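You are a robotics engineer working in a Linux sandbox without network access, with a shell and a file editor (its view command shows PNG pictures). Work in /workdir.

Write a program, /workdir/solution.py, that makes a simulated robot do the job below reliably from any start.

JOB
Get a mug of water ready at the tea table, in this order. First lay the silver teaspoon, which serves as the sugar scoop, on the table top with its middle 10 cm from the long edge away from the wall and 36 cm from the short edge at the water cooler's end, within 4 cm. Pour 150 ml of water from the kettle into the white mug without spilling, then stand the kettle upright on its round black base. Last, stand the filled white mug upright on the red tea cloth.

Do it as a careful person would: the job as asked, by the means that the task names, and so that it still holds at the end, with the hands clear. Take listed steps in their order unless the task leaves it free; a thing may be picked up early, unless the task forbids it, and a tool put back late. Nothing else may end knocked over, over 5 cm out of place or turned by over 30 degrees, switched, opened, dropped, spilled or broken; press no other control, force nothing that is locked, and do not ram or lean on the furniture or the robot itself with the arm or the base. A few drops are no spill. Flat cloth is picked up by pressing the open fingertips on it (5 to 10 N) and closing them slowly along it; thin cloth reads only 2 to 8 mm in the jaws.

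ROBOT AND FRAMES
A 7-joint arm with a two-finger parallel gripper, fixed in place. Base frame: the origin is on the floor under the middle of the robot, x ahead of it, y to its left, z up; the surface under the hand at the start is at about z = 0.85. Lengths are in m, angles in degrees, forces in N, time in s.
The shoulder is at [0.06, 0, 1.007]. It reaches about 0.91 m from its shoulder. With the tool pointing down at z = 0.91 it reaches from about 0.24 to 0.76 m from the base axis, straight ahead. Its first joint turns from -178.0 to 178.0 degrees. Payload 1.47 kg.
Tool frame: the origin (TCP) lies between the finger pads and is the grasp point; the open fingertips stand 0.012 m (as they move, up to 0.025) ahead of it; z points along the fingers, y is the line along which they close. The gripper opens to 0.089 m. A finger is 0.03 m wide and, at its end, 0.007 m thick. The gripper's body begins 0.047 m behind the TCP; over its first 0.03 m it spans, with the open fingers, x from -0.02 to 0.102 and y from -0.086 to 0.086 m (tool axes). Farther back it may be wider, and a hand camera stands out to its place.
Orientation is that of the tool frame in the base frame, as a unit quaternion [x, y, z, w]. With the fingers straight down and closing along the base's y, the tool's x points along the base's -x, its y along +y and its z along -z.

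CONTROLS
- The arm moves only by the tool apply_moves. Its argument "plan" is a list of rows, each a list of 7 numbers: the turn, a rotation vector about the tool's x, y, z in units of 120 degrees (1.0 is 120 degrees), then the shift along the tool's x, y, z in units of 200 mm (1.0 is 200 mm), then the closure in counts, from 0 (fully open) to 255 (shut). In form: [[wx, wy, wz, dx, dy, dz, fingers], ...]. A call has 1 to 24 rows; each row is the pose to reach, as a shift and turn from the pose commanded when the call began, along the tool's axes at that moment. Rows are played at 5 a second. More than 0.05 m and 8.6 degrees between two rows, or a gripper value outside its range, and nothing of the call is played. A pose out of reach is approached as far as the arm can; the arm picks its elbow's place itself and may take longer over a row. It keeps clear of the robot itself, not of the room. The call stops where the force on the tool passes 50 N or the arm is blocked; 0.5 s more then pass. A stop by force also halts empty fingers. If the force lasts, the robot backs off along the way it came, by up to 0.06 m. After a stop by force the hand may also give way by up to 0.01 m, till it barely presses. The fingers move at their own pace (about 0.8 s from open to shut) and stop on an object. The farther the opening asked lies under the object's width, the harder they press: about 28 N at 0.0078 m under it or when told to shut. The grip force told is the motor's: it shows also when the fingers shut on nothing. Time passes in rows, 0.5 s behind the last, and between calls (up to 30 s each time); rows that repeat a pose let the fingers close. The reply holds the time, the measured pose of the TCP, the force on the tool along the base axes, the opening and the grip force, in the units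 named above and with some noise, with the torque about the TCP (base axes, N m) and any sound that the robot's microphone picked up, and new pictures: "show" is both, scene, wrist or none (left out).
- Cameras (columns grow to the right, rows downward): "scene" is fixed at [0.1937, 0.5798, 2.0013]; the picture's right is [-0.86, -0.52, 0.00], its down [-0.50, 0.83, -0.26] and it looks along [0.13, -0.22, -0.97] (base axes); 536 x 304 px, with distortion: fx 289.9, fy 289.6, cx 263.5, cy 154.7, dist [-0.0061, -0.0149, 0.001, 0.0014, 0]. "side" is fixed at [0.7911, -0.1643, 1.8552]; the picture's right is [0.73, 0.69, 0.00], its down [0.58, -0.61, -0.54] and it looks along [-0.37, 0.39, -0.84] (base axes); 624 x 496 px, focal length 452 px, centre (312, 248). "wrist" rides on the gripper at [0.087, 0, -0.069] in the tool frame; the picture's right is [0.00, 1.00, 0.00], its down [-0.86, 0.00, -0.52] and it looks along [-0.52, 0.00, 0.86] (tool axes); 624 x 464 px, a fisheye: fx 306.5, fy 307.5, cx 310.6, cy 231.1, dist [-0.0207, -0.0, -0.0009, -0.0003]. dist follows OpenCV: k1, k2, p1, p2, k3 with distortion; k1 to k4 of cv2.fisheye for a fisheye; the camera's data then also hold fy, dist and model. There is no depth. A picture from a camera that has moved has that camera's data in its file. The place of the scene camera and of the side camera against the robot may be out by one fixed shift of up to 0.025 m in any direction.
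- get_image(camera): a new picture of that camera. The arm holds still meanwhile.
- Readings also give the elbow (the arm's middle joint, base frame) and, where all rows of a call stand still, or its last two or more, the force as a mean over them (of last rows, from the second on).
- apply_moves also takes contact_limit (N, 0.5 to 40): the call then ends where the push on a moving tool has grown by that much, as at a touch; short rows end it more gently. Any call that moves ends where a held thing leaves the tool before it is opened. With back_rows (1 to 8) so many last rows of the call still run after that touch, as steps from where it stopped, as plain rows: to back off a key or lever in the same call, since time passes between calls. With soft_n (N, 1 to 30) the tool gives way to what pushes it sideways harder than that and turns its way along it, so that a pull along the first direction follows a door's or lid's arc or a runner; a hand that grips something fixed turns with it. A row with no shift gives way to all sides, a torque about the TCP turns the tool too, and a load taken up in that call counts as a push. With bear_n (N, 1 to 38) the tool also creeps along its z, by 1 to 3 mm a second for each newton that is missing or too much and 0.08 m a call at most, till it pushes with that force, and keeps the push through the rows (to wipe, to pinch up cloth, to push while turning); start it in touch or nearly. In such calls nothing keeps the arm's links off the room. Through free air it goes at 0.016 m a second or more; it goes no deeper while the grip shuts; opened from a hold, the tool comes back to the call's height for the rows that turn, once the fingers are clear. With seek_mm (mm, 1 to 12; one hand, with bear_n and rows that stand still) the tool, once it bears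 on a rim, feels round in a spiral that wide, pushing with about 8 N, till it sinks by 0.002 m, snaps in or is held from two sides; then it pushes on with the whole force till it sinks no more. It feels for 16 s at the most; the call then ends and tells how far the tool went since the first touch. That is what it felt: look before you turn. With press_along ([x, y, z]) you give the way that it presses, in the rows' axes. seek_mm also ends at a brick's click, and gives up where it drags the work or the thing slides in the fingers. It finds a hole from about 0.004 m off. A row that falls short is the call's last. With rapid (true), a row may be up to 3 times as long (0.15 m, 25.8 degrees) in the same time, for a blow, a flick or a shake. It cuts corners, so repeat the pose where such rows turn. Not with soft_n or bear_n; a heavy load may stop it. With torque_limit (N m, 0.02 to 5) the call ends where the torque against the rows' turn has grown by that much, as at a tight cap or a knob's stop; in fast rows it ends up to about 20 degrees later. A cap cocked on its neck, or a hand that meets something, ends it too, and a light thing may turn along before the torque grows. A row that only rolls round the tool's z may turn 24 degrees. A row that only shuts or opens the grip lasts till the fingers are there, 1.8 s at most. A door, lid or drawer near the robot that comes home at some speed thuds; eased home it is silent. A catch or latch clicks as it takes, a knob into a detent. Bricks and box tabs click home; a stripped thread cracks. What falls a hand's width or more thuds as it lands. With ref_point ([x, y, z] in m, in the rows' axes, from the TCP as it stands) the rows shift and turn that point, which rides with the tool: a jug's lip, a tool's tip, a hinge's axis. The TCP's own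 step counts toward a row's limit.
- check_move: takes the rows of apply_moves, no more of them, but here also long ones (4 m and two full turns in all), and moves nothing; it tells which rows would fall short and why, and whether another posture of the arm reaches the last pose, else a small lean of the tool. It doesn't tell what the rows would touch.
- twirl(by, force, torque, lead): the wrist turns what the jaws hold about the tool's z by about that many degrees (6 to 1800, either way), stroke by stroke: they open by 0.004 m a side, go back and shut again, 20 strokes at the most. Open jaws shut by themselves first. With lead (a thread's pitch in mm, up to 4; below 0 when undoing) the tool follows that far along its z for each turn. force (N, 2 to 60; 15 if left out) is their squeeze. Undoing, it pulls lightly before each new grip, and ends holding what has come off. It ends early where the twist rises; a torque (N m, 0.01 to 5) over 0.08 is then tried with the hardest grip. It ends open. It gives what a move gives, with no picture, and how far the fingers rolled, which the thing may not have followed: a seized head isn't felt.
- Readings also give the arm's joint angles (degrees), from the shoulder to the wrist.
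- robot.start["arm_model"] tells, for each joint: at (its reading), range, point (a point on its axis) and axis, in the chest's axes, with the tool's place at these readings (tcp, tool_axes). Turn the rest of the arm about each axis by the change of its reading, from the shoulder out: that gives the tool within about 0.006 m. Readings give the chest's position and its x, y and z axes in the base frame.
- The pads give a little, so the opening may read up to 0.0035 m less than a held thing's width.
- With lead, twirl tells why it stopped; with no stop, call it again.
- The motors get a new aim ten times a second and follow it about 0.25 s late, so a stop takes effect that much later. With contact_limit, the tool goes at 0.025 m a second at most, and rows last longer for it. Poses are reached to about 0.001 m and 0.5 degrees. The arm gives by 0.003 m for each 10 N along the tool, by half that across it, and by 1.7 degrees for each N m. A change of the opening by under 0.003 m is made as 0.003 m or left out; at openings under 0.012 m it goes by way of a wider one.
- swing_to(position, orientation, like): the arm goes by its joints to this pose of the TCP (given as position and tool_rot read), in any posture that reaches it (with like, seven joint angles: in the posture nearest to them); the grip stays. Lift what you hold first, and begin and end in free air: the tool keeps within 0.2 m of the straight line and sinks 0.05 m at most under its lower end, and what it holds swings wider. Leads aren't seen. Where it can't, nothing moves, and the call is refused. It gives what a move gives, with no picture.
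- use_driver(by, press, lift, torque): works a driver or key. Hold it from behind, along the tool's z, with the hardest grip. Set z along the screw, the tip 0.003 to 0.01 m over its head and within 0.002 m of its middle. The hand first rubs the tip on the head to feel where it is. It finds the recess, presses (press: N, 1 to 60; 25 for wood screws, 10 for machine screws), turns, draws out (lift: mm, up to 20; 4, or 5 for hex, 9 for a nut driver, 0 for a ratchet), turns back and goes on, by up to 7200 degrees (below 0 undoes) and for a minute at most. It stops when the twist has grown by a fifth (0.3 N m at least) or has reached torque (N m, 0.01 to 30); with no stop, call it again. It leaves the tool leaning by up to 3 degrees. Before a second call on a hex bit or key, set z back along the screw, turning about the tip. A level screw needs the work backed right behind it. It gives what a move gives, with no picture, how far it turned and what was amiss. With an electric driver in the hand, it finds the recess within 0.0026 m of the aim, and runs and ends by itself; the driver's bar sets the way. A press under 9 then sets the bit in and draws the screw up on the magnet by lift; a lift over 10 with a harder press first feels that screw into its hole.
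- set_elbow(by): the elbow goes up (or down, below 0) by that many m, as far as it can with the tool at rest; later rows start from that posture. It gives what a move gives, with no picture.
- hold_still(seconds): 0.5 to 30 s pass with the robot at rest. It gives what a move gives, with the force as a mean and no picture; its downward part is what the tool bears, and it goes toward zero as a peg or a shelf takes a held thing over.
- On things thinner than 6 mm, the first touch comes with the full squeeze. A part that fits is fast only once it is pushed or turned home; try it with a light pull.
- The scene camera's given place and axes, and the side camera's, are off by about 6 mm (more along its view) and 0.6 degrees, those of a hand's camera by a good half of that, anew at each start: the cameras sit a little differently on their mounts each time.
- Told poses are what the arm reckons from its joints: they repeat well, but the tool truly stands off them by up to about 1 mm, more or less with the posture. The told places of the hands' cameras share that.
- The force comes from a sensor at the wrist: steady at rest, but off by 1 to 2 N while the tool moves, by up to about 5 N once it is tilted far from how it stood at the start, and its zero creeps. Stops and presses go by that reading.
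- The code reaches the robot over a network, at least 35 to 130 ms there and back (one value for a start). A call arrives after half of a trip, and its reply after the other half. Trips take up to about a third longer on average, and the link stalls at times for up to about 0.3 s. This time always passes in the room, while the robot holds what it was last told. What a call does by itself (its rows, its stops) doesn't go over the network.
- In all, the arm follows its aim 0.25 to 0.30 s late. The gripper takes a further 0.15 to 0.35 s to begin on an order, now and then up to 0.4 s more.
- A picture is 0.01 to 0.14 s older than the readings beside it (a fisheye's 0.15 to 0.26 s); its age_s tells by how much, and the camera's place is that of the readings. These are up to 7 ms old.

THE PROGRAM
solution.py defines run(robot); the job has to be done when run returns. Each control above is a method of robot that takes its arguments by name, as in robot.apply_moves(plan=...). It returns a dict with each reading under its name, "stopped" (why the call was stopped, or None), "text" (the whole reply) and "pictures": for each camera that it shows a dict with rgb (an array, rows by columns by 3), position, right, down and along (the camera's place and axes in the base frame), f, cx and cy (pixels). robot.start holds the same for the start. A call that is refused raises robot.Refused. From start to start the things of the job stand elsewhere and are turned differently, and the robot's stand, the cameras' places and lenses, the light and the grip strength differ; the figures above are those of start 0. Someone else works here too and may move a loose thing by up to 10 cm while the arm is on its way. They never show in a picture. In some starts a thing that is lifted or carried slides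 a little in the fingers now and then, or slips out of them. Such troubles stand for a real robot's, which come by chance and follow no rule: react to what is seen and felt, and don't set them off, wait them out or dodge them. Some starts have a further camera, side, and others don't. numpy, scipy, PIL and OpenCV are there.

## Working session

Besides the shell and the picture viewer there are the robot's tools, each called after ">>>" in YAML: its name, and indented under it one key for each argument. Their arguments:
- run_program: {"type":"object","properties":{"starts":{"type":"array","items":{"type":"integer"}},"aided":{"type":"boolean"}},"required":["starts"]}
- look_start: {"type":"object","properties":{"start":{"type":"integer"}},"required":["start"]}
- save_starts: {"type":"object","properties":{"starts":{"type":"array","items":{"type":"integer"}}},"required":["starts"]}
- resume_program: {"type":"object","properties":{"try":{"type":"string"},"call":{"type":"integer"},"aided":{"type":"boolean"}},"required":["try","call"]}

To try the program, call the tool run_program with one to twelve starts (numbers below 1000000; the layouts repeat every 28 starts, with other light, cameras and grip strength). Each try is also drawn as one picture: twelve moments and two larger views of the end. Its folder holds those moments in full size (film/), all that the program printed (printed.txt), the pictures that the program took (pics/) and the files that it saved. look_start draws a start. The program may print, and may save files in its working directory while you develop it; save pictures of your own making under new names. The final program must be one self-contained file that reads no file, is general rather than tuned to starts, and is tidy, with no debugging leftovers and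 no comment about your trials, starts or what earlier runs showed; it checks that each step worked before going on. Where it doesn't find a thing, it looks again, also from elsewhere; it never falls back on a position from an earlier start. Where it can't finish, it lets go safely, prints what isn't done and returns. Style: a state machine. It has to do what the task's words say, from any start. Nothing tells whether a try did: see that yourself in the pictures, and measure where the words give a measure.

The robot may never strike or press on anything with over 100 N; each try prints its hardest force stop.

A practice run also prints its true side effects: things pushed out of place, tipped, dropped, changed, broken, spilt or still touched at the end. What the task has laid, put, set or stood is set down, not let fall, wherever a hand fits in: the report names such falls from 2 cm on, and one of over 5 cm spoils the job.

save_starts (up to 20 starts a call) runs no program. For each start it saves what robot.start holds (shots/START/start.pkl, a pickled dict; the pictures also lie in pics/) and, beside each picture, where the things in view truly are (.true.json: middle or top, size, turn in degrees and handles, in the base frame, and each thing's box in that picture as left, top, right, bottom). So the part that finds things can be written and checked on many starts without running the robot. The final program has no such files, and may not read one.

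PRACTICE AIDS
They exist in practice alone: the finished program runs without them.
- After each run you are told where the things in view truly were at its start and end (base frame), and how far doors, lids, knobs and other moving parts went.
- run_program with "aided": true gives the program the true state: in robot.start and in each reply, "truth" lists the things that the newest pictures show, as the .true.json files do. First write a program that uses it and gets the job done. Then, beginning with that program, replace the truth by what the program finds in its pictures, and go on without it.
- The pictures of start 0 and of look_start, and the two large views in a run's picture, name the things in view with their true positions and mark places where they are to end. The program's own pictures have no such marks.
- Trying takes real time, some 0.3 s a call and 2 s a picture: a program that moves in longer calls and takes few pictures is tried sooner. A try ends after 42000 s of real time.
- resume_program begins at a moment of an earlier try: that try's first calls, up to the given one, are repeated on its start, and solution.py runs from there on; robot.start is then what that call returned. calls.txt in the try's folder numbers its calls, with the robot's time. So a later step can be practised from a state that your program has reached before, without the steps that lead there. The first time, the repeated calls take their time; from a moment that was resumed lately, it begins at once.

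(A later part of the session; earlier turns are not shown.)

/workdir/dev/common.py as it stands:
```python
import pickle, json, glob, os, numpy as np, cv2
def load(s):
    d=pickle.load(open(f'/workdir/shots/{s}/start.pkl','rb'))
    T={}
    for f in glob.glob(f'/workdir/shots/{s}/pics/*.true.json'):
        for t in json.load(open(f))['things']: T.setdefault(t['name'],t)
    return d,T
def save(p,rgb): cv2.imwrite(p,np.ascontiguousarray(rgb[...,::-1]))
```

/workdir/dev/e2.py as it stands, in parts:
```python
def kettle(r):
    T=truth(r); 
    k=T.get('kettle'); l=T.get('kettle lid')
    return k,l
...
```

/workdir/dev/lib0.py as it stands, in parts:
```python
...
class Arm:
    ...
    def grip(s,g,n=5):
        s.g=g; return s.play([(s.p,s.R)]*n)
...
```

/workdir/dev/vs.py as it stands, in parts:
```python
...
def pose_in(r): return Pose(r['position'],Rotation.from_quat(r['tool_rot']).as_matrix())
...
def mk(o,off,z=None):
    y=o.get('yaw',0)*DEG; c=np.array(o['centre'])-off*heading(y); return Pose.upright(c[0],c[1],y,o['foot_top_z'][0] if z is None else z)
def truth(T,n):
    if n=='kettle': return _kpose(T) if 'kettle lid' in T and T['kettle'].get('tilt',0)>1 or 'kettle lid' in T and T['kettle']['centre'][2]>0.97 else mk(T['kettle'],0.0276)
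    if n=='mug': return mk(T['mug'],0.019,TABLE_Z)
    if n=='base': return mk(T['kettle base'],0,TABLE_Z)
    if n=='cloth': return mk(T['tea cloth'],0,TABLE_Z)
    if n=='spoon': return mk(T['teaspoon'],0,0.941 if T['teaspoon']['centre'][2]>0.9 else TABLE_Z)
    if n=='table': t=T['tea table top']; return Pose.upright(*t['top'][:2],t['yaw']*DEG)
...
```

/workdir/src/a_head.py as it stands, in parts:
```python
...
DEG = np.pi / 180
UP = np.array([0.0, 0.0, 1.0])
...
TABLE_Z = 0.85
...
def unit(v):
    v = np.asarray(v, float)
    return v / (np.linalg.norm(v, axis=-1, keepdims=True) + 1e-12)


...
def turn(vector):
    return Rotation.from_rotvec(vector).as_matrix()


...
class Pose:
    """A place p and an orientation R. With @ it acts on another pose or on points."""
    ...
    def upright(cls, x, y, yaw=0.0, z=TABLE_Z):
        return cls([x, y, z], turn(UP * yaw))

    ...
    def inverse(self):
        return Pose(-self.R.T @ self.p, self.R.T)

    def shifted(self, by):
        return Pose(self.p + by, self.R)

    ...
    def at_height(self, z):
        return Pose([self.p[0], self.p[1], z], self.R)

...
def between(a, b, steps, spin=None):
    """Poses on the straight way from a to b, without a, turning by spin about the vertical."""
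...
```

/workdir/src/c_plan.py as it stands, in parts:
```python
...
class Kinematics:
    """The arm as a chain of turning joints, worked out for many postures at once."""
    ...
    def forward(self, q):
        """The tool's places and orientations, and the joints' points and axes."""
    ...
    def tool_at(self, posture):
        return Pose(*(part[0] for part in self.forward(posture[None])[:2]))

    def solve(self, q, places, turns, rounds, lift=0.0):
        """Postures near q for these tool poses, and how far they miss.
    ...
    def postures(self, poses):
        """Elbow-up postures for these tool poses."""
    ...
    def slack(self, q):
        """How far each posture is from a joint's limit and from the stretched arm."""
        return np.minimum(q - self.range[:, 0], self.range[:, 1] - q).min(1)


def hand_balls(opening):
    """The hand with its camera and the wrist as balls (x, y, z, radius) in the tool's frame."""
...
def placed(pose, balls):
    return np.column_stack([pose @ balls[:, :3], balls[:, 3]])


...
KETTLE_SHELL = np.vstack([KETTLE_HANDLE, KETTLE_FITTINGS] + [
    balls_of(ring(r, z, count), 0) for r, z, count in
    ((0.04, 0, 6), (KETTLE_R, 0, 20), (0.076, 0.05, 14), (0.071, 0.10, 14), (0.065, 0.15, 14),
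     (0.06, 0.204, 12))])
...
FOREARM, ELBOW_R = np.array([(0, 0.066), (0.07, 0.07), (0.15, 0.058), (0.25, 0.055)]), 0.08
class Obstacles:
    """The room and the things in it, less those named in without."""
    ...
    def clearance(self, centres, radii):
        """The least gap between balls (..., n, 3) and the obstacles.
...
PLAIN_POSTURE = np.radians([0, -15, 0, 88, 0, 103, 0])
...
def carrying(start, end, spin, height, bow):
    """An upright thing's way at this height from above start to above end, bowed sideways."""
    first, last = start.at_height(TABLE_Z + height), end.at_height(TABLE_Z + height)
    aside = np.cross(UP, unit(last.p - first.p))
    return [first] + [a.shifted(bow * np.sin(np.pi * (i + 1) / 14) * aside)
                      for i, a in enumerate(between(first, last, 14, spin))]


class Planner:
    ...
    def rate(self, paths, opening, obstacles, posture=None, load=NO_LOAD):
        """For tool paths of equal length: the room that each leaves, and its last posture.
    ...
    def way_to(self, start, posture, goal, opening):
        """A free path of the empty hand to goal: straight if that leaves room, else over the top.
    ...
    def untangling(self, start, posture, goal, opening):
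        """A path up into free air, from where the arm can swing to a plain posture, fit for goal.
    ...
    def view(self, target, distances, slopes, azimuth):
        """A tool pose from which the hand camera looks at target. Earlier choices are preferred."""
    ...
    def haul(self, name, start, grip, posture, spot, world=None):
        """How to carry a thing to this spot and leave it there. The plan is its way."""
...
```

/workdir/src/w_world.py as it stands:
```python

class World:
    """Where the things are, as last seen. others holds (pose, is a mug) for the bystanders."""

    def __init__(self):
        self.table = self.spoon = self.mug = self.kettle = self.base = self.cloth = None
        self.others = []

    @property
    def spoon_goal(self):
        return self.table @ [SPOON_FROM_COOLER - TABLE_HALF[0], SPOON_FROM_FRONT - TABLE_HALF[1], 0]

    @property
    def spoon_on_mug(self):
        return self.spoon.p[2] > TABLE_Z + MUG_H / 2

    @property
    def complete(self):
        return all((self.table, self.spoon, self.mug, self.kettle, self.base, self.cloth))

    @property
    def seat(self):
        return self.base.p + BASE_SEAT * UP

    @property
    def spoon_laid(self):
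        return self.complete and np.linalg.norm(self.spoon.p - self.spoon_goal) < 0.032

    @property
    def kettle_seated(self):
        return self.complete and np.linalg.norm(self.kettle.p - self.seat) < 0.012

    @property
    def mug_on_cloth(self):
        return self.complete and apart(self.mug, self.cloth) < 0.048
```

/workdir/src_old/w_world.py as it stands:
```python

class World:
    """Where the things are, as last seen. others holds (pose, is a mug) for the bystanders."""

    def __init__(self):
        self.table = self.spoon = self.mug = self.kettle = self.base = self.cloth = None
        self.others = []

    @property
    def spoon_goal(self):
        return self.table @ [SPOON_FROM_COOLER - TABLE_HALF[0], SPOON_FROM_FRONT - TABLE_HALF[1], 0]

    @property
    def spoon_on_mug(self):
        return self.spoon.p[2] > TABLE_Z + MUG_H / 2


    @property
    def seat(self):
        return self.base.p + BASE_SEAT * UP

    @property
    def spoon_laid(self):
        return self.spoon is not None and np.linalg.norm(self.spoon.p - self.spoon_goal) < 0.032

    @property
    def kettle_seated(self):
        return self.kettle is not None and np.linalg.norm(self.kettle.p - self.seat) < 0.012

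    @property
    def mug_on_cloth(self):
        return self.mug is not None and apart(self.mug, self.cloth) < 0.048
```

```bash
cd /workdir/data; grep -v '^   m t' 018_start86/printed.txt | cut -c1-190 | head -70; echo ----------; grep -v '^   m t' 018_start110/printed.txt | cut -c1-190 | tail -45
```

```text
MOST_PENDING 120
>> survey call 0 t 0.0
   swing off [-1. -0.  1.  0.  0. -0. -0.]
   found spoon 2,1/-0 mug -1,-1/0 kettle 2,1/-0 base 2,1/0 cloth ? others 3 
>> take_spoon call 9 t 14.6
   sight close spoon q0.92 shift 1 err 2,1/0
   sight between spoon q0.62 shift 4 err -0,-2/-0
>> lay_spoon call 16 t 32.3
   touch spoon True z 0.7
>> survey call 21 t 44.3
   found spoon 2,0/1 mug -0,-1/5 kettle 3,0/-1 base 3,0/0 cloth ? others 3 
>> take_kettle call 28 t 56.9
   swing off [ 1.  0. -0. -0.  0.  0. -0.]
   sight lift q0.90 shift 1 err 2,-1/-1
   sight lift q0.49 shift 1 err 3,-2/-1
   in hand [ 1. -4. -2.] err lip [-1.  3.  2.] foot [-2.  2.  2.]
   weight 12.62 slope 25
>> pour call 41 t 86.5
   in hand [ 3. -6. -4.] err lip [-2. -0.  0.] foot [ 0. -3.  1.]
   sight above mug q0.91 shift 0 err -1,-1/5
   in hand [ 2. -0. -2.] err lip [-1. -1.  1.] foot [-0. -4.  1.]
   sight above mug q0.88 shift 0 err -1,-1/5
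   in hand [ 1. -0. -2.] err lip [-1. -1.  1.] foot [-1. -5.  1.]
   poured 149 onset 76.8
   in hand [ 2. -0. -2.] err lip [-2. -2.  0.] foot [-1. -3.  1.]
>> seat_kettle call 66 t 131.4
   in hand [ 1. -1. -3.] err lip [-2.  2. -1.] foot [ 1. -5.  0.]
   touch kettle True z 2.8
   seated [ 1.  0. 16.] tilt 0
>> survey call 73 t 147.0
SURVEY: there is no free way
>> recover call 73 t 147.0
>> survey call 73 t 147.0
SURVEY: there is no free way
>> recover call 73 t 147.0
>> survey call 73 t 147.0
SURVEY: there is no free way
>> recover call 73 t 147.0
>> survey call 73 t 147.0
SURVEY: there is no free way
>> recover call 73 t 147.0
>> survey call 73 t 147.0
SURVEY: there is no free way
>> recover call 73 t 147.0
>> survey call 73 t 147.0
SURVEY: there is no free way
>> recover call 73 t 147.0
>> survey call 73 t 147.0
SURVEY: there is no free way
>> recover call 73 t 147.0
>> survey call 73 t 147.0
SURVEY: there is no free way
>> recover call 73 t 147.0
>> survey call 73 t 147.0
SURVEY: there is no free way
>> recover call 73 t 147.0
>> survey call 73 t 147.0
SURVEY: there is no free way
>> recover call 73 t 147.0
>> survey call 73 t 147.0
SURVEY: there is no free way
>> recover call 73 t 147.0
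>> survey call 73 t 147.0
SURVEY: there is no free way
>> recover call 73 t 147.0
>> survey call 73 t 147.0
SURVEY: there is no free way
>> recover call 73 t 147.0
>> survey call 73 t 147.0
SURVEY: there is no free way
----------
   touch kettle True z 0.1
   seated [ 1.  1. 16.] tilt 0
>> survey call 99 t 202.4
   swing off [-2.  0.  2. -0.  0.  0. -1.]
   found spoon 2,3/-1 mug -0,1/0 kettle -0,2/2 base 1,1/0 cloth ? others 3 
>> take_mug call 108 t 219.6
   sight close mug q0.72 shift 1 err 0,-0/0
   sight between mug q0.45 shift 1 err 0,-1/0
   touch mug True z -5.9
   MUG weight 5.03  (sd 0.05, drift -0.41)
>> set_mug call 158 t 282.1
   touch mug True z 12.3
SET_MUG: the mug came down on something
>> recover call 161 t 289.7
   touch mug True z 11.1
   touch mug True z 188.0
>> survey call 167 t 302.4
   found spoon 2,3/0 mug -0,0/0 kettle -0,1/2 base 1,1/0 cloth ? others 3 
>> take_mug call 173 t 310.7
   sight close mug q0.70 shift 1 err 0,-0/0
   sight between mug q0.40 shift 0 err 0,-1/0
>> set_mug call 179 t 324.9
   [moved] 180 set_mug tea cloth [ 0.091 -0.08  -0.018] yaw None None tilt None tcp dist 0.16
   touch mug True z 15.6
SET_MUG: the mug came down on something
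>> recover call 182 t 333.1
   touch mug True z 15.6
   touch mug True z 188.0
>> survey call 188 t 346.6
   found spoon 1,3/-0 mug 0,1/0 kettle -0,2/1 base 1,1/0 cloth ? others 3 
>> take_mug call 194 t 355.0
   sight close mug q0.72 shift 1 err 1,-0/0
   sight between mug q0.50 shift 1 err 0,-1/0
>> set_mug call 200 t 371.1
   touch mug True z 15.3
SET_MUG: the mug came down on something
>> recover call 204 t 380.6
   [moved] 205 recover tea cloth [-0.005  0.003  0.   ] yaw None None tilt None tcp dist 0.40
   touch mug True z 14.6
   touch mug True z 188.1
>> survey call 210 t 394.4
   found spoon 1,3/-0 mug 0,1/0 kettle -0,1/2 base 1,1/0 cloth ? others 3 
>> take_mug call 216 t 402.6
calls 217 sim 408.3 cpu 36 wall 7016
watchdog
```

```bash
cd /workdir/dev; cat > l1.py <<'E'
import pickle,sys,numpy as np
L=pickle.load(open('/workdir/data/%s/log.pkl'%sys.argv[1],'rb')); a,b=int(sys.argv[2]),int(sys.argv[3]); names=sys.argv[4:]
for e in L:
    if a<=e['n']<=b and 'position' in e:
        T={t['name']:t for t in e.get('truth') or []}
        s=' '.join('%s c%s t%s z%s'%(n,np.round(T[n]['centre'],3),T[n].get('tilt'),T[n].get('foot_top_z')) for n in names if n in T)
        print(e['n'],e['call'][:6],e['tag'][:14],'t%.1f'%e['time'],np.round(e['position'],3),'F',np.round(e['contact_force'],1),'o%.4f g%.0f'%(e['opening'],e['gripper_force']),e['kw'].get('contact_limit',''),(e['stopped'] or '')[:40],s)
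E
python3 l1.py 018_start110 155 190 mug; python3 - <<'E'
import pickle
L=pickle.load(open('/workdir/data/018_start110/log.pkl','rb'))
for e in L:
    if e['n'] in(161,164): print(e['text']); print([t for t in e['truth'] if t['name'] in('mug','tea cloth')])
E
```

```text
155 hold_s take_mug t277.9 [0.413 0.288 0.925] F [ 0.  -0.7  0.4] o0.0888 g0   mug c[0.523 0.513 0.897] t0 z[0.85, 0.945]
156 apply_ take_mug t278.7 [0.413 0.288 0.926] F [-0.3 -0.4  0.6] o0.0888 g0   mug c[0.523 0.513 0.897] t0 z[0.85, 0.945]
157 hold_s take_mug t279.7 [0.413 0.288 0.926] F [-0.3 -0.6  0.3] o0.0888 g0   mug c[0.523 0.513 0.897] t0 z[0.85, 0.945]
158 apply_ take_mug t282.1 [0.413 0.288 0.927] F [-1.2 -0.1  3.3] o0.0771 g28   mug c[0.523 0.513 0.897] t0 z[0.85, 0.945]
159 apply_ set_mug t287.3 [0.616 0.115 0.939] F [-0.2 -0.5 -4.6] o0.0771 g28   mug c[0.523 0.513 0.897] t0 z[0.85, 0.945]
160 apply_ set_mug t288.5 [0.615 0.115 0.936] F [-0.2 -0.5 -4.6] o0.0771 g28   mug c[0.523 0.513 0.897] t0 z[0.85, 0.945]
161 apply_ set_mug:feel t289.7 [0.615 0.115 0.935] F [-0.1 -0.5 -4.3] o0.0771 g28 2.5 stopped in row 3: the force on the tool  mug c[0.523 0.513 0.897] t0 z[0.85, 0.945]
162 apply_ recover t294.7 [0.413 0.288 0.94 ] F [-0.4 -0.4 -4.9] o0.0771 g28   mug c[0.523 0.513 0.897] t0 z[0.85, 0.945]
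163 apply_ recover t295.9 [0.413 0.29  0.935] F [-0.2 -0.6 -5. ] o0.0771 g28   mug c[0.523 0.513 0.897] t0 z[0.85, 0.945]
164 apply_ recover:feel t297.0 [0.413 0.29  0.934] F [-0.1 -0.6 -5. ] o0.0771 g28 2.5 stopped in row 3: the force on the tool  mug c[0.523 0.513 0.897] t0 z[0.85, 0.945]
165 apply_ recover:feel t298.0 [0.413 0.289 0.934] F [ 0.  -0.4 -5. ] o0.0771 g27 2.5 stopped in row 2: the force on the tool  mug c[0.523 0.513 0.897] t0 z[0.85, 0.945]
166 apply_ recover:go t300.2 [0.413 0.289 0.934] F [-0.3 -1.   0.3] o0.0888 g0   mug c[0.523 0.513 0.897] t0 z[0.85, 0.945]
167 apply_ recover:go t302.4 [0.412 0.29  1.034] F [-0.2 -0.6 -0.1] o0.0888 g0   mug c[0.523 0.513 0.897] t0 z[0.85, 0.945]
168 apply_ survey:survey t305.4 [0.471 0.094 1.254] F [-0.8 -1.   0.3] o0.0888 g0   mug c[0.401 0.277 0.897] t0 z[0.85, 0.945]
170 apply_ survey:survey t308.1 [0.315 0.246 1.253] F [-1.1 -1.6  0. ] o0.0888 g0   mug c[0.401 0.277 0.897] t0 z[0.85, 0.945]
172 apply_ survey:survey t310.7 [0.165 0.402 1.254] F [-1.7 -1.2  0.4] o0.0888 g0   mug c[0.401 0.277 0.897] t0 z[0.85, 0.945]
174 apply_ take_mug t316.2 [0.414 0.292 1.022] F [ 0.  -0.6  0.2] o0.0888 g0   mug c[0.523 0.513 0.897] t0 z[0.85, 0.945]
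176 apply_ take_mug t317.5 [0.415 0.29  1.024] F [ 0.  -0.6  0.1] o0.0888 g0   mug c[0.523 0.513 0.897] t0 z[0.85, 0.945]
177 apply_ take_mug:feel t322.5 [0.414 0.29  0.923] F [-0.2 -0.5 -0.1] o0.0888 g0 4  mug c[0.523 0.513 0.897] t0 z[0.85, 0.945]
179 apply_ take_mug t324.9 [0.414 0.29  0.923] F [ 0.1 -0.5  0.2] o0.0771 g28   mug c[0.523 0.513 0.897] t0 z[0.85, 0.945]
180 apply_ set_mug t330.9 [0.615 0.114 0.939] F [-0.3 -0.7  0.2] o0.0776 g28   mug c[0.523 0.513 0.897] t0 z[0.85, 0.945]
181 apply_ set_mug t332.1 [0.616 0.114 0.939] F [-1.9 -0.8  3.1] o0.0776 g28   mug c[0.523 0.513 0.897] t0 z[0.85, 0.945]
182 apply_ set_mug:feel t333.1 [0.616 0.115 0.938] F [-0.8 -1.5  0.4] o0.0776 g28 2.5 stopped in row 2: the force on the tool  mug c[0.523 0.513 0.897] t0 z[0.85, 0.945]
183 apply_ recover t338.1 [0.415 0.291 0.938] F [-0.2 -1.   0.1] o0.0776 g27   mug c[0.523 0.513 0.897] t0 z[0.85, 0.945]
184 apply_ recover t339.3 [0.415 0.29  0.939] F [-1.2 -0.4  4.3] o0.0776 g28   mug c[0.523 0.513 0.897] t0 z[0.85, 0.945]
185 apply_ recover:feel t340.4 [0.414 0.29  0.938] F [0.3 0.2 0.2] o0.0776 g28 2.5 stopped in row 2: the force on the tool  mug c[0.523 0.513 0.897] t0 z[0.85, 0.945]
186 apply_ recover:feel t341.4 [0.414 0.29  0.938] F [0.5 0.5 0.2] o0.0776 g28 2.5 stopped in row 2: the force on the tool  mug c[0.523 0.513 0.897] t0 z[0.85, 0.945]
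187 apply_ recover:go t344.4 [0.414 0.289 0.937] F [-0.4 -0.5  0.3] o0.0888 g0   mug c[0.523 0.513 0.897] t0 z[0.85, 0.945]
188 apply_ recover:go t346.6 [0.414 0.289 1.038] F [-0.4 -1.   0.4] o0.0888 g0   mug c[0.523 0.513 0.897] t0 z[0.85, 0.945]
189 apply_ survey:survey t349.6 [0.471 0.094 1.253] F [-0.6 -1.7  0.7] o0.0888 g0   mug c[0.401 0.277 0.897] t0 z[0.85, 0.945]
time: 289.7
position: [0.6153, 0.1146, 0.9354]
tool_rot: [0.923, 0.384, 0.0, 0.002]
contact_force: [-0.1, -0.5, -4.3]
moment: [0.08, -0.03, 0.0]
opening: 0.0771
gripper_force: 28.0
joint angles: [29.2, 21.1, -20.5, 96.3, 7.7, 64.0, -38.6]
elbow: [0.201, 0.0581, 1.2631]
joints allow a turn about the tool's z of: [240.0, -140.0]
chest position: [0.0002, 0.0, 1.0071]
chest axes: [[1.0, 0.0, -0.0001], [0.0, 1.0, 0.0], [0.0001, 0.0, 1.0]]
stopped in row 3: the force on the tool changed by as much as was asked; the commanded pose now lies on the row's line, as far along as the tool got
[{'name': 'mug', 'centre': [0.602, 0.102, 0.898], 'size': [0.116, 0.078, 0.095], 'yaw': -135.0, 'tilt': 0, 'foot_top_z': [0.851, 0.946], 'handles': [[0.565, 0.064, 0.906]]}, {'name': 'tea cloth', 'centre': [0.611, 0.113, 0.851], 'corners': [[0.621, -0.028, 0.851], [0.749, 0.099, 0.851], [0.595, 0.251, 0.851], [0.467, 0.124, 0.851]], 'top_z': 0.851, 'own_corners': [[0.467, 0.124, 0.851], [0.621, -0.028, 0.851], [0.749, 0.099, 0.851], [0.595, 0.251, 0.851]], 'lies_open': 1.0}, {'name': 'mug', 'centre': [0.621, 0.412, 0.897], 'size': [0.116, 0.078, 0.095], 'yaw': -25.0, 'tilt': 0, 'foot_top_z': [0.85, 0.945], 'handles': [[0.669, 0.389, 0.905]]}, {'name': 'mug', 'centre': [0.523, 0.513, 0.897], 'size': [0.116, 0.078, 0.095], 'yaw': -135.0, 'tilt': 0, 'foot_top_z': [0.85, 0.945], 'handles': [[0.485, 0.475, 0.905]]}]
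time: 297.0
position: [0.4128, 0.2896, 0.9342]
tool_rot: [0.923, 0.384, 0.0, 0.003]
contact_force: [-0.1, -0.6, -5.0]
moment: [0.11, -0.03, 0.0]
opening: 0.0771
gripper_force: 28.5
joint angles: [46.7, -0.5, -7.2, 123.1, -0.4, 57.4, -5.4]
elbow: [0.0991, 0.0321, 1.3001]
joints allow a turn about the tool's z of: [180.0, -170.0]
chest position: [0.0002, 0.0001, 1.0071]
chest axes: [[1.0, 0.0, -0.0001], [0.0, 1.0, -0.0001], [0.0001, 0.0001, 1.0]]
stopped in row 3: the force on the tool changed by as much as was asked; the commanded pose now lies on the row's line, as far along as the tool got
[{'name': 'mug', 'centre': [0.4, 0.277, 0.898], 'size': [0.116, 0.078, 0.095], 'yaw': -135.0, 'tilt': 0, 'foot_top_z': [0.85, 0.946], 'handles': [[0.362, 0.239, 0.905]]}, {'name': 'tea cloth', 'centre': [0.611, 0.113, 0.851], 'corners': [[0.621, -0.028, 0.851], [0.749, 0.099, 0.851], [0.595, 0.251, 0.851], [0.467, 0.124, 0.851]], 'top_z': 0.851, 'own_corners': [[0.467, 0.124, 0.851], [0.621, -0.028, 0.851], [0.749, 0.099, 0.851], [0.595, 0.251, 0.851]], 'lies_open': 1.0}, {'name': 'mug', 'centre': [0.621, 0.412, 0.897], 'size': [0.116, 0.078, 0.095], 'yaw': -25.0, 'tilt': 0, 'foot_top_z': [0.85, 0.945], 'handles': [[0.669, 0.389, 0.905]]}, {'name': 'mug', 'centre': [0.523, 0.513, 0.897], 'size': [0.116, 0.078, 0.095], 'yaw': -135.0, 'tilt': 0, 'foot_top_z': [0.85, 0.945], 'handles': [[0.485, 0.475, 0.905]]}]
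```

```bash
cd /workdir/dev; grep -v '^   m t' ../data/018_start108/printed.txt | cut -c1-150 | tail -32
```

```text
   touch kettle True z 2.5
   seated [ 0.  1. 16.] tilt 0
>> survey call 72 t 133.4
   found spoon 3,3/0 mug 1,1/0 kettle 3,3/-0 base 2,1/0 cloth ? others 3 
>> take_mug call 79 t 145.9
   sight close mug q0.75 shift 1 err 1,0/0
   sight between mug q0.55 shift 0 err 1,-0/0
   touch mug True z -5.9
   MUG weight 4.42  (sd 0.11, drift 0.05)
>> set_mug call 129 t 207.9
   touch mug True z 12.6
SET_MUG: the mug came down on something
>> recover call 132 t 214.5
   touch mug True z 15.2
   touch mug True z 188.0
>> survey call 138 t 226.0
   found spoon -202,226/119 mug 1,-0/0 kettle 3,3/-0 base 2,1/0 cloth ? others 3 
>> take_spoon call 144 t 234.3
>> make_room call 144 t 234.3
MAKE_ROOM: there is no room to work
>> recover call 144 t 234.3
>> survey call 144 t 234.3
   found spoon 3,3/1 mug 2,-0/0 kettle 3,3/-0 base 2,1/0 cloth ? others 3 
>> take_mug call 150 t 245.8
   sight close mug q0.75 shift 1 err 2,-1/0
   sight between mug q0.60 shift 0 err 2,-1/0
>> set_mug call 156 t 260.7
   touch mug True z 1.2
>> survey call 161 t 272.6
   found spoon 7,3/0 mug 2,-0/0 kettle 3,3/-0 base 2,1/0 cloth ? others 3 
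Done, with about 153 ml of water in the mug.
calls 167 sim 280.9 cpu 29 wall 6567
```

```bash
cd /workdir/dev; cat > r1.py <<'E'
from vs import *
from vs import _kpose
def state(d,n):
    L=pickle.load(open('/workdir/data/'+d+'/log.pkl','rb')); T={}; mugs={}
    for e in L:
        if e['n']>n: break
        if 'position' in e: last=e
        for t in e.get('truth') or []:
            if t['name']=='mug': mugs[tuple(np.round(t['centre'][:2],1))]=t
            else: T[t['name']]=t
    m0=[t for t in L[0]['truth'] if t['name']=='mug']
    w=World(); w.table=truth(T,'table')
    for k in('kettle','base','spoon'): setattr(w,k,truth(T,k))
    c=T['tea cloth']; w.cloth=Pose.upright(*c['centre'][:2])
    w.mug=mk(m0[0],0.019,TABLE_Z); w.others=[(mk(m,0.019,TABLE_Z),True) for m in m0[1:]]
    w.others+=[(Pose.upright(*t['centre'][:2]),False) for n_,t in T.items() if 'jar' in n_ and 'lid' not in n_]
    return w,last,Kinematics(L[0]),T
def parts(P,q,balls,ob):
    p,R,joints,directions=P.kin.forward(q[None]); hand=(p[:,None]+balls[:,:3]@R.transpose(0,2,1))[0]
    along=directions[0,4]*np.sign(directions[0,4]@(joints[0,3]-joints[0,5])); fore=joints[0,5]+FOREARM[:,:1]*along
    C=np.vstack([hand,fore,joints[0,3]]); r=np.r_[balls[:,3],FOREARM[:,1],ELBOW_R]
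    g=ob.clearance(C[:,None],r[:,None]); i=g.argmin()
    return 'min %.3f ball %d/%d at %s own %.3f slack %.0f'%(g[i],i,len(hand),np.round(ob.to_table@C[i],3),np.linalg.norm((hand-P.kin.shoulder)[:,:2],axis=1).min()-0.14,P.kin.slack(q[None])[0]/DEG)
def tb(w,p): a=w.table.inverse()@p; return '%s yaw %.0f'%(np.round(a.p,3),a.yaw/DEG)
if __name__=='__main__':
    w,last,kin,T=state('018_start86',73); P=Planner(kin,w); q=np.radians(last['joint angles']); print(last['joint angles'],list(T))
    for k in('kettle','base','mug'): print(k,tb(w,getattr(w,k)))
    print([tb(w,o[0]) for o in w.others]); print(tb(w,pose_in(last)),pose_in(last).R.round(2))
    print(parts(P,q,hand_balls(last['opening']),Obstacles(w)))
    a=pose_in(last)
    for dz in(0.02,0.05,0.1,0.15,0.2):
        q,miss=kin.solve(q[None],a.p[None]+UP*dz,a.R[None],8); q=q[0]; print(dz,miss.round(4),(q/DEG).round(),parts(P,q,hand_balls(last['opening']),Obstacles(w)))
    w,last,kin,T=state('018_start96',64); P=Planner(kin,w); q=np.radians(last['joint angles']); print(last['joint angles'])
    for k in('kettle','base','mug'): print(k,tb(w,getattr(w,k)))
    print([tb(w,o[0]) for o in w.others]); grip=w.kettle.inverse()@pose_in(last)
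    print(parts(P,q,np.vstack([hand_balls(0.046),placed(grip.inverse(),KETTLE_SHELL)]),Obstacles(w,('kettle','base'))))
    print(P.haul('kettle',Pose(w.kettle.p,turn(UP*w.kettle.yaw)),grip,q,w.seat)[:2])
E
python3 r1.py
```

```text
[56.6, 27.3, 81.0, 131.2, 77.7, -80.9, -48.2] ['teaspoon', 'tea table top', 'kettle', 'kettle base', 'tea cloth', 'kettle lid', 'kettle switch', 'lid', 'glass storage jar']
kettle [-0.357 -0.132  0.016] yaw -167
base [-0.358 -0.133  0.   ] yaw -112
mug [ 0.112 -0.152  0.   ] yaw -90
['[0.35  0.115 0.   ] yaw 45']
[-0.449 -0.227  0.187] yaw 103 [[ 0.22  0.88  0.41]
 [ 0.35 -0.47  0.81]
 [ 0.91 -0.04 -0.41]]
min 0.030 ball 20/28 at [-0.427 -0.203  0.188] own 0.188 slack 14
0.02 [0.] [ 53.  25.  85. 129.  80. -80. -52.] min 0.032 ball 20/28 at [-0.427 -0.203  0.208] own 0.188 slack 15
0.05 [0.] [ 48.  23.  90. 126.  84. -78. -57.] min 0.036 ball 20/28 at [-0.427 -0.203  0.238] own 0.188 slack 17
0.1 [0.] [ 42.  21.  98. 118.  89. -78. -67.] min 0.059 ball 17/28 at [-0.425 -0.21   0.271] own 0.188 slack 17
0.15 [0.] [ 40.  20. 102. 109.  92. -80. -77.] min 0.102 ball 17/28 at [-0.425 -0.21   0.321] own 0.188 slack 15
0.2 [0.] [ 43.  19. 101.  98.  95. -82. -87.] min 0.114 ball 9/28 at [-0.481 -0.22   0.39 ] own 0.188 slack 13
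[2.8, -29.4, -31.3, 144.9, 46.7, 122.0, -124.0]
kettle [ 0.029 -0.278  0.119] yaw -109
base [-0.359  0.153  0.   ] yaw -98
mug [ 0.075 -0.108  0.   ] yaw -90
['[0.35  0.115 0.   ] yaw 45']
min 0.050 ball 59/123 at [ 0.055 -0.205  0.11 ] own 0.011 slack 36
(-inf, -inf)
```

```bash
cd /workdir/data; for s in 84 85 91 93 97 100 106 108 110; do echo "== $s"; grep -E 'touch|in hand|weight|poured|: the|text|stop|MOST' 018_start$s/printed.txt | cut -c1-130 | sed 's/err lip/L/; s/  */ /g' | tr '\n' '|' | cut -c1-1300; echo; done
```

```text
== 84
MOST_PENDING 75| touch spoon True z -0.5| in hand [ 0. -17. 0.] L [-2. 0. -4.] foot [ 2. -5. -2.]| weight 12.72 slope 7| in hand [ 0. -18. 3.] L [-0. -0. -3.] foot [ 4. -6. -1.]| in hand [ 0. -2. 5.] L [-0. 3. 1.] foot [-1. -6. 1.]| in hand [-0. 0. 6.] L [-0. 0. 0.] foot [-1. -8. -0.]| poured 150 onset 76.4| in hand [16. -3. 17.] L [-1. -1. -7.] foot [ 6. 26. -2.]| in hand [15. -8. 15.] L [ 2. -6. 3.] foot [ -3. -16. 1.]| touch kettle True z 1.4| touch mug True z -5.9| MUG weight 4.52 (sd 0.04, drift 0.06)| touch mug True z 2.8|

== 85
MOST_PENDING 75| touch spoon True z -0.5| [text] 31 out of reach, approached as far as the arm can: row 1| in hand [ -0. -12. 1.] L [-0. 0. 1.] foot [-2. -7. 0.]| weight 13.57 slope 7|POUR: the kettle is not in the fingers| in hand [ -0. -23. 9.] L [-2. -3. -3.] foot [ 1. -12. -1.]| touch kettle True z 1.5| in hand [ -0. -12. -0.] L [1. 3. 2.] foot [-1. -2. 2.]| weight 13.31 slope 7| in hand [ 2. -19. 6.] L [1. 1. 0.] foot [ 1. -4. -0.]| in hand [ 7. -6. 11.] L [ 2. 1. -2.] foot [ 2. -1. -2.]| in hand [ 7. -1. 13.] L [-0. -0. 1.] foot [-1. -4. 1.]| poured 148 onset 74.2| in hand [ 9. -7. 10.] L [ 1. -1. 1.] foot [-1. -7. 0.]| in hand [ 10. -13. 10.] L [0. 2. 2.] foot [-2. -7. 1.]|

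== 91
MOST_PENDING 120| touch spoon True z 0.5| [text] 33 out of reach, approached as far as the arm can: row 1| in hand [ 0. -13. 0.] L [-1. 1. 1.] foot [-2. -4. 0.]| weight 13.05 slope 7| in hand [ 5. -21. 4.] L [-2. 3. -6.] foot [ 5. 6. -3.]| in hand [ 1. -5. 5.] L [1. 1. 3.] foot [ -3. -14. 2.]| in hand [ 8. -1. 9.] L [-1. -8. -6.] foot [ 5. 2. -3.]| poured 151 onset 75.2| in hand [ 9. -10. 4.] L [1. 2. 0.] foot [-0. -2. 0.]| in hand [ 8. -13. 5.] L [ 0. -0. 0.] foot [ 0. -5. 0.]| touch kettle True z 1.2| touch mug True z -5.8| MUG weight 4.36 (sd 0.05, drift -0.12)| touch mug True z 3.6|

== 93
MOST_PENDING 75| touch spoon True z -1.4| in hand [-0. -8. -1.] L [-0. 5. 3.] foot [-4. -4. 2.]| weight 13.15 slope 7| in hand [-0. -9. -1.] L [-0. 7. 3.] foot [-2. -1. 2.]| in hand [-1. -0. 0.] L [-1. 4. 2.] foot [-1. -5. 2.]| in hand [-1. 0. 1.] L [-1. 1. 0.] foot [-0. -8. 1.]| poured 162 onset 74.8| in hand [-2. 0. 1.] L [-1. 3. 3.] foot [-4. -6. 2.]| in hand [-0. -1. 1.] L [-1. 6. 2.] foot [-2. -0. 2.]| touch kettle True z 2.1|

== 97
MOST_PENDING 120| [stop] 19 stopped in row 7: the held thing left the tool; the commanded pose is now the measured one|LAY_SPOON: a move was cut short (stopped in row 7: the held thing left the tool; the commanded pose is now the measured one)|MAKE_ROOM: the kettle is not where it was| touch spoon True z -0.1| in hand [-2. -6. 2.] L [-1. -3. 1.] foot [-2. 0. 1.]| weight 13.75 slope 25| in hand [-4. -9. 1.] L [ 0. -7. 2.] foot [-3. -2. 1.]| in hand [-5. 1. 0.] L [-0. -4. 1.] foot [-1. -1. 0.]| in hand [-5. 1. -0.] L [-0. -2. -0.] foot [-1. -1. -1.]| poured 152 onset 72.5| in hand [-3. -0. 0.] L [-2. -4. -2.] foot [ 1. 6. -0.]| [text] 119 out of reach, approached as far as the arm can: row 12 (row 12: the arm would meet the robot's body; short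 by 0.019 |

== 100
MOST_PENDING 75| touch spoon True z -1.2| in hand [ 0. -12. 1.] L [ 1. -5. 3.] foot [-2. 2. 2.]| weight 13.14 slope 7| in hand [ 1. -16. -0.] L [ 1. -2. 1.] foot [0. 6. 1.]| in hand [ 0. -3. -1.] L [ 0. -4. 1.] foot [-1. 2. 0.]| in hand [ 1. 1. -2.] L [-0. -1. 1.] foot [-1. 8. 0.]| poured 157 onset 74.8| in hand [ 1. -7. -2.] L [ 1. -3. 2.] foot [-1. 7. 1.]| in hand [ 0. -10. -2.] L [ 0. -4. 2.] foot [-1. 3. 1.]| touch kettle True z 1.8|

== 106
MOST_PENDING 120| touch spoon True z -0.3| [text] 33 out of reach, approached as far as the arm can: row 1| in hand [-0. -8. -0.] L [-0. 4. 2.] foot [-3. -4. 1.]| weight 13.26 slope 7| in hand [-0. -9. -0.] L [-1. 5. 2.] foot [-2. -2. 1.]| in hand [-0. 0. 1.] L [-2. 4. -1.] foot [-0. -6. -0.]| in hand [-2. 0. 2.] L [-1. 3. -2.] foot [ -1. -11. -1.]| poured 150 onset 74.4| in hand [ 0. -2. 6.] L [-0. 5. 2.] foot [-3. -2. 1.]| in hand [ 1. -3. 6.] L [0. 2. 1.] foot [-1. -3. 1.]| touch kettle True z 1.0| touch mug True z -6.2| MUG weight 4.55 (sd 0.12, drift 0.01)| touch mug True z 3.5|

== 108
MOST_PENDING 120| touch spoon True z -0.5| in hand [-1. -8. -1.] L [-2. 3. 2.] foot [-2. -3. 2.]| weight 13.47 slope 7| in hand [-0. -8. -1.] L [-1. 6. 3.] foot [-3. -2. 2.]| in hand [-1. -0. 0.] L [-0. 3. 3.] foot [-2. -4. 2.]| in hand [-0. 0. 0.] L [-0. 2. 1.] foot [-0. -4. 1.]| poured 153 onset 73.6| in hand [-1. 0. 0.] L [-1. 4. 3.] foot [-4. -4. 3.]| in hand [-1. -1. 1.] L [-1. 3. 2.] foot [-2. -2. 1.]| touch kettle True z 2.5| touch mug True z -5.9| MUG weight 4.42 (sd 0.11, drift 0.05)| touch mug True z 12.6|SET_MUG: the mug came down on something| touch mug True z 15.2| touch mug True z 188.0|MAKE_ROOM: there is no room to work| touch mug True z 1.2|

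== 110
MOST_PENDING 120| in hand [ 1. -7. 0.] L [ 0. -5. 3.] foot [-3. 5. 2.]| weight 13.54 slope 7| in hand [ -1. -12. -2.] L [-1. -6. 1.] foot [-1. -0. 1.]| touch kettle True z 2.3| touch spoon True z 0.2| in hand [ -0. -16. -1.] L [-1. -3. 0.] foot [-1. 2. 0.]| weight 11.97 slope 7| [text] 71 out of reach, approached as far as the arm can: row 1| in hand [ 1. -16. -1.] L [ 0. -2. 1.] foot [0. 7. 1.]| in hand [ 1. -1. -2.] L [-0. -4. 1.] foot [-2. 4. 0.]| in hand [ 1. 0. -3.] L [ 0. -1. -1.] foot [ 1. 7. -0.]| poured 149 onset 79.3| in hand [ 1. 0. -3.] L [ 1. -3. 2.] foot [-1. 7. 1.]| [text] 91 out of reach, approached as far as the arm can: row 1| in hand [ 2. -1. -4.] L [-0. -5. 1.] foot [-1. 5. 1.]| touch kettle True z 0.1| touch mug True z -5.9| MUG weight 5.03 (sd 0.05, drift -0.41)| touch mug True z 12.3|SET_MUG: the mug came down on something| touch mug True z 11.1| touch mug True z 188.0| touch mug True z 15.6|SET_MUG: the mug came down on something| touch mug True z 15.6| touch mug True z 188.0| touch mug True z 15.3|SET_MUG: the mug came down on something| touch mug True z 14.6| touch mug True z 188.1|
```

```bash
cd /workdir/dev; cat > r2.py <<'E'
from r1 import *
def trace(P,path,q,balls,ob):
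    for a in path:
        q,miss=P.kin.solve(q[None],a.p[None],a.R[None],5); q=q[0]; print('  ',tb(P.world,a),'miss %.3f'%miss[0],(q/DEG).round(),parts(P,q,balls,ob))
w,last,kin,T=state('018_start96',64); P=Planner(kin,w); q=np.radians(last['joint angles']); grip=w.kettle.inverse()@pose_in(last)
print(grip.p,grip.R.round(2),tb(w,Pose(kin.shoulder)))
start=Pose(w.kettle.p,turn(UP*w.kettle.yaw)); balls=np.vstack([hand_balls(0.046),placed(grip.inverse(),KETTLE_SHELL)]); ob=Obstacles(w,('kettle','base'))
spins=np.arange(-210,211,15)*DEG
for h in(0.04,0.13):
  for bow in(0,.05,-.05):
    ways=[carrying(start,Pose(w.seat,turn(UP*(start.yaw+s))),s,h,bow)+[Pose(w.seat,turn(UP*(start.yaw+s)))] for s in spins]
    rooms,_=P.rate([[a@grip for a in way] for way in ways],0.046,ob,q,balls[28:]); i=rooms.argmax(); print(h,bow,spins[i]/DEG,rooms[i])
    if h==0.13 and bow==0: trace(P,[a@grip for a in ways[i]],q,balls,ob)
print('======86')
w,last,kin,T=state('018_start86',73); P=Planner(kin,w); q=np.radians(last['joint angles']); a=pose_in(last)
goal=P.view(w.table@[-0.25,-0.1,0],(0.52,0.48,0.44),np.radians((80,74)),w.table.yaw+90*DEG+0.3)
print(P.way_to(a,q,goal,0.046)[:2],P.untangling(a,q,goal,0.046)[:2])
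inward = unit((kin.shoulder - w.table.p) * [1, 1, 0]); plain = PLAIN_POSTURE.copy(); plain[[0, 6]] = np.arctan2(-inward[1], -inward[0]), kin.postures([goal])[0, 6]
top=a.at_height(TABLE_Z+0.36); path=between(a,top,5)+between(top,top.shifted(0.08*inward),4); trace(P,path,q,hand_balls(0.046),Obstacles(w))
_,e=P.rate([path],0.046,Obstacles(w),q)
for x in np.linspace(e[0],plain,8): print((x/DEG).round(),tb(w,kin.tool_at(x)),parts(P,x,hand_balls(0.046),Obstacles(w)))
E
python3 r2.py; grep -h 'would meet' ../data/018_start97/printed.txt; python3 l1.py 018_start97 115 122
```

```text
[0.11834349 0.00582192 0.13919545] [[ 0.05 -1.   -0.05]
 [-0.05  0.05 -1.  ]
 [ 1.    0.05 -0.05]] [-0.057 -0.562  0.157] yaw 45
0.04 0 -14.999999999999998 -0.005534487995568271
0.04 0.05 -14.999999999999998 -0.005534487995568271
0.04 -0.05 -14.999999999999998 -0.005534487995568271
0.13 0 -14.999999999999998 -0.005534487693132056
   [-0.004 -0.392  0.269] yaw -155 miss 0.000 [   3.  -31.  -35.  147.   45.  124. -131.] min 0.063 ball 59/123 at [ 0.055 -0.205  0.13 ] own -0.006 slack 34
   [-0.034 -0.36   0.269] yaw -156 miss 0.000 [   2.  -36.  -28.  152.   52.  118. -127.] min 0.054 ball 59/123 at [ 0.028 -0.174  0.13 ] own 0.005 slack 29
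   [-0.064 -0.329  0.269] yaw -157 miss 0.000 [   4.  -40.  -21.  156.   59.  112. -124.] min 0.046 ball 58/123 at [ 0.023 -0.156  0.13 ] own 0.025 slack 25
   [-0.093 -0.297  0.269] yaw -158 miss 0.000 [   6.  -42.  -14.  159.   68.  106. -122.] min 0.048 ball 57/123 at [ 0.012 -0.145  0.13 ] own 0.054 slack 22
   [-0.123 -0.266  0.269] yaw -159 miss 0.000 [   9.  -43.   -6.  161.   77.   99. -121.] min 0.058 ball 56/123 at [-0.006 -0.138  0.13 ] own 0.087 slack 20
   [-0.153 -0.234  0.269] yaw -160 miss 0.000 [  13.  -42.    2.  160.   87.   93. -121.] min 0.077 ball 56/123 at [-0.033 -0.108  0.13 ] own 0.108 slack 21
   [-0.183 -0.202  0.269] yaw -161 miss 0.000 [  16.  -39.    9.  158.   96.   86. -122.] min 0.101 ball 55/123 at [-0.06  -0.103  0.13 ] own 0.118 slack 23
   [-0.212 -0.171  0.269] yaw -162 miss 0.000 [  18.  -35.   16.  155.  104.   79. -123.] min 0.113 ball 52/123 at [-0.129 -0.131  0.13 ] own 0.135 slack 26
   [-0.242 -0.139  0.269] yaw -163 miss 0.000 [  20.  -30.   22.  150.  110.   73. -125.] min 0.121 ball 55/123 at [-0.116 -0.045  0.13 ] own 0.157 slack 31
   [-0.272 -0.107  0.269] yaw -165 miss 0.000 [  21.  -23.   28.  144.  115.   66. -127.] min 0.135 ball 54/123 at [-0.152 -0.038  0.13 ] own 0.184 slack 37
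   [-0.302 -0.075  0.269] yaw -166 miss 0.000 [  21.  -16.   34.  137.  119.   59. -130.] min 0.126 ball 38/123 at [-0.212  0.093  0.318] own 0.213 slack 44
   [-0.331 -0.044  0.269] yaw -167 miss 0.000 [  21.   -8.   39.  129.  122.   52. -134.] min 0.096 ball 38/123 at [-0.238  0.123  0.318] own 0.245 slack 41
   [-0.361 -0.012  0.269] yaw -168 miss 0.000 [  23.    2.   43.  120.  124.   43. -139.] min 0.066 ball 38/123 at [-0.265  0.153  0.318] own 0.279 slack 36
   [-0.391  0.02   0.269] yaw -169 miss 0.000 [  26.   12.   45.  110.  125.   34. -144.] min 0.036 ball 38/123 at [-0.292  0.183  0.318] own 0.315 slack 31
   [-0.42   0.052  0.269] yaw -170 miss 0.000 [  32.   22.   45.   99.  126.   26. -149.] min 0.006 ball 38/123 at [-0.318  0.213  0.318] own 0.352 slack 26
   [-0.42   0.052  0.155] yaw -170 miss 0.000 [  34.   32.   42.  104.  134.   35. -167.] min 0.013 ball 61/123 at [-0.361  0.231  0.016] own 0.352 slack 8
0.13 0.05 -14.999999999999998 -0.005534487693132056
0.13 -0.05 -14.999999999999998 -0.005534487693132056
======86
(-inf, -inf) (-inf, -inf)
   [-0.449 -0.227  0.221] yaw 103 miss 0.000 [ 51.  24.  87. 128.  82. -79. -54.] min 0.033 ball 20/28 at [-0.427 -0.203  0.223] own 0.188 slack 16
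   [-0.449 -0.227  0.256] yaw 103 miss 0.000 [ 46.  22.  94. 123.  86. -78. -61.] min 0.041 ball 17/28 at [-0.426 -0.21   0.241] own 0.188 slack 17
   [-0.449 -0.227  0.291] yaw 103 miss 0.000 [ 42.  21.  99. 118.  89. -79. -68.] min 0.062 ball 17/28 at [-0.426 -0.21   0.276] own 0.188 slack 16
   [-0.449 -0.227  0.325] yaw 103 miss 0.000 [ 41.  21. 102. 111.  91. -80. -75.] min 0.092 ball 17/28 at [-0.426 -0.21   0.31 ] own 0.188 slack 15
   [-0.449 -0.227  0.36 ] yaw 103 miss 0.000 [ 41.  21. 102. 104.  93. -81. -82.] min 0.114 ball 9/28 at [-0.481 -0.219  0.363] own 0.188 slack 14
   [-0.451 -0.247  0.36 ] yaw 103 miss 0.000 [ 43.  19. 102. 104.  94. -83. -80.] min 0.130 ball 17/28 at [-0.428 -0.23   0.345] own 0.186 slack 12
   [-0.453 -0.267  0.36 ] yaw 103 miss 0.000 [ 46.  18. 101. 104.  96. -84. -79.] min 0.139 ball 17/28 at [-0.43  -0.25   0.345] own 0.186 slack 11
   [-0.456 -0.287  0.36 ] yaw 103 miss 0.000 [ 49.  16. 100. 104.  97. -85. -78.] min 0.150 ball 17/28 at [-0.432 -0.27   0.345] own 0.187 slack 10
   [-0.458 -0.307  0.36 ] yaw 103 miss 0.000 [ 54.  14.  97. 104.  99. -86. -77.] min 0.162 ball 17/28 at [-0.435 -0.29   0.345] own 0.190 slack 9
[ 54.  14.  97. 104.  99. -86. -77.] [-0.458 -0.307  0.36 ] yaw 103 min 0.162 ball 17/28 at [-0.435 -0.29   0.345] own 0.190 slack 9
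[ 52.  10.  83. 101.  85. -59. -63.] [-0.53  -0.211  0.408] yaw 61 min 0.076 ball 20/28 at [-0.513 -0.183  0.405] own 0.217 slack 36
[ 49.   6.  69.  99.  71. -32. -50.] [-0.565 -0.138  0.467] yaw 50 min 0.001 ball 20/28 at [-0.554 -0.108  0.463] own 0.247 slack 63
[ 47.   2.  55.  97.  57.  -5. -36.] [-0.56  -0.088  0.496] yaw 67 min -0.051 ball 20/28 at [-0.554 -0.056  0.493] own 0.270 slack 72
[ 45.  -2.  42.  95.  43.  22. -23.] [-0.504 -0.046  0.482] yaw 97 min -0.040 ball 9/28 at [-0.533 -0.054  0.494] own 0.279 slack 70
[43. -7. 28. 92. 28. 49. -9.] [-0.381 -0.018  0.441] yaw 105 min 0.079 ball 9/28 at [-0.414 -0.02   0.446] own 0.272 slack 67
[ 41. -11.  14.  90.  14.  76.   4.] [-0.202 -0.039  0.402] yaw 92 min 0.186 ball 6/28 at [-0.232 -0.046  0.392] own 0.250 slack 65
[ 39. -15.   0.  88.   0. 103.  18.] [-0.016 -0.142  0.387] yaw 66 min 0.274 ball 0/28 at [ 0.019 -0.068  0.462] own 0.215 slack 63
   [text] 119 out of reach, approached as far as the arm can: row 12 (row 12: the arm would meet the robot's body; short by 0.019 m and 0.0 degrees)
117 apply_ seat_kettle t248.6 [0.488 0.177 1.121] F [  0.    1.1 -11.7] o0.0244 g28   
118 apply_ seat_kettle t252.8 [0.415 0.42  1.119] F [  0.5   0.4 -11.4] o0.0244 g28   
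119 apply_ seat_kettle t257.2 [0.338 0.568 1.103] F [  0.5   0.2 -11.4] o0.0252 g28   
```

```bash
cd /workdir/dev; python3 - <<'E'
import pickle,glob,numpy as np
L=pickle.load(open('/workdir/data/018_start97/log.pkl','rb'))
for e in L[-4:]: print(e['n'],e.get('joint angles'),e.get('elbow'),e.get('tool_rot')); 
print(L[-1]['text']); print(L[0]['arm_model']['range'])
Q=[]
for d in sorted(glob.glob('/workdir/data/01*')):
    try: L=pickle.load(open(d+'/log.pkl','rb'))
    except: continue
    for e in L:
        if 'joint angles' in e: Q.append(e['joint angles'])
        t=e.get('text','')
        if 'out of reach' in t: print(d[-12:],e['n'],e['tag'],e['joint angles'],[l for l in t.split('\n') if 'reach' in l][0][40:160])
Q=np.array(Q); print(Q.min(0),Q.max(0))
E
tail -5 ../data/018_start97/calls.txt | cut -c1-300
```

```text
116 None None None
117 [18.7, -31.0, 14.6, 142.0, 110.8, -3.6, -103.9] [-0.046, -0.0221, 1.2839] [0.808, 0.195, 0.546, -0.106]
118 [-16.3, -23.8, 72.8, 119.6, 129.5, -9.4, -104.4] [-0.0259, 0.0771, 1.2809] [0.785, 0.277, 0.531, -0.159]
119 [-47.7, -25.6, 119.0, 102.9, 113.0, -18.2, -83.0] [-0.007, 0.1422, 1.2599] [0.764, 0.324, 0.521, -0.197]
time: 257.2
position: [0.3377, 0.5685, 1.1033]
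tool_rot: [0.764, 0.324, 0.521, -0.197]
contact_force: [0.5, 0.2, -11.4]
moment: [-0.91, -0.68, 0.07]
opening: 0.0252
gripper_force: 27.8
joint angles: [-47.7, -25.6, 119.0, 102.9, 113.0, -18.2, -83.0]
elbow: [-0.007, 0.1422, 1.2599]
out of reach, approached as far as the arm can: row 12 (row 12: the arm would meet the robot's body; short by 0.019 m and 0.0 degrees)
joints allow a turn about the tool's z of: [0.0, -100.0]
chest position: [0.0001, 0.0002, 1.0069]
chest axes: [[1.0, 0.0, -0.0001], [0.0, 1.0, -0.0002], [0.0001, 0.0002, 1.0]]
[[-175.0, 175.0], [-116.0, 118.0], [-175.0, 175.0], [-3.0, 181.0], [-175.0, 175.0], [-95.0, 178.0], [-175.0, 175.0]]
/014_start57 4 take_kettle [18.3, 48.7, -8.8, 69.4, 72.1, 117.9, -123.2] rm can: row 1
/014_start58 5 take_kettle [81.3, 34.4, 9.4, 91.2, -57.6, 122.6, 137.1] rm can: row 1
/014_start63 7 take_kettle [175.5, -50.6, -144.0, 76.5, 48.5, 96.0, -115.6] rm can: row 1
/014_start65 4 take_kettle [15.4, 29.7, -1.8, 99.2, 64.1, 109.6, -132.6] rm can: row 1
/014_start66 4 take_kettle [28.5, 29.8, -5.3, 99.4, 72.3, 103.5, -130.2] rm can: row 1
/014_start68 4 take_kettle [24.9, 33.3, -7.3, 94.2, 70.6, 108.5, -130.1] rm can: row 1
/014_start71 4 take_kettle [35.5, 35.2, -4.2, 86.2, 75.9, 91.1, -125.7] rm can: row 1
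/014_start74 5 take_kettle [75.8, 34.9, 16.9, 91.0, -60.2, 124.9, 138.6] rm can: row 1
018_start106 33 take_kettle:lift [18.1, 54.8, 3.0, 59.6, 70.2, 109.0, -115.5] rm can: row 1
018_start110 71 pour [-93.8, 64.3, 100.3, 142.9, -26.9, -10.1, -25.0] rm can: row 1
018_start110 91 seat_kettle [-103.0, 44.6, 117.0, 132.8, 88.8, 10.1, -134.0] rm can: row 1
/018_start85 31 take_kettle:lift [22.2, 48.8, -15.1, 70.2, 75.8, 119.9, -124.1] rm can: row 1
/018_start91 33 take_kettle:lift [17.3, 45.2, 1.1, 74.9, 68.7, 108.9, -122.1] rm can: row 1
/018_start97 119 seat_kettle [-47.7, -25.6, 119.0, 102.9, 113.0, -18.2, -83.0] rm can: row 12 (row 12: the arm would meet the robot's body; short by 0.019 m and 0.0 degrees)
[-134.7  -94.8 -168.1   31.7 -159.8  -80.9 -169.6] [175.5  84.4 163.6 181.5 163.5 166.7 174.7]
115 242.9 s get_image
116 243.2 s get_image
117 248.6 s apply_moves
118 252.8 s apply_moves
119 257.2 s apply_moves
```

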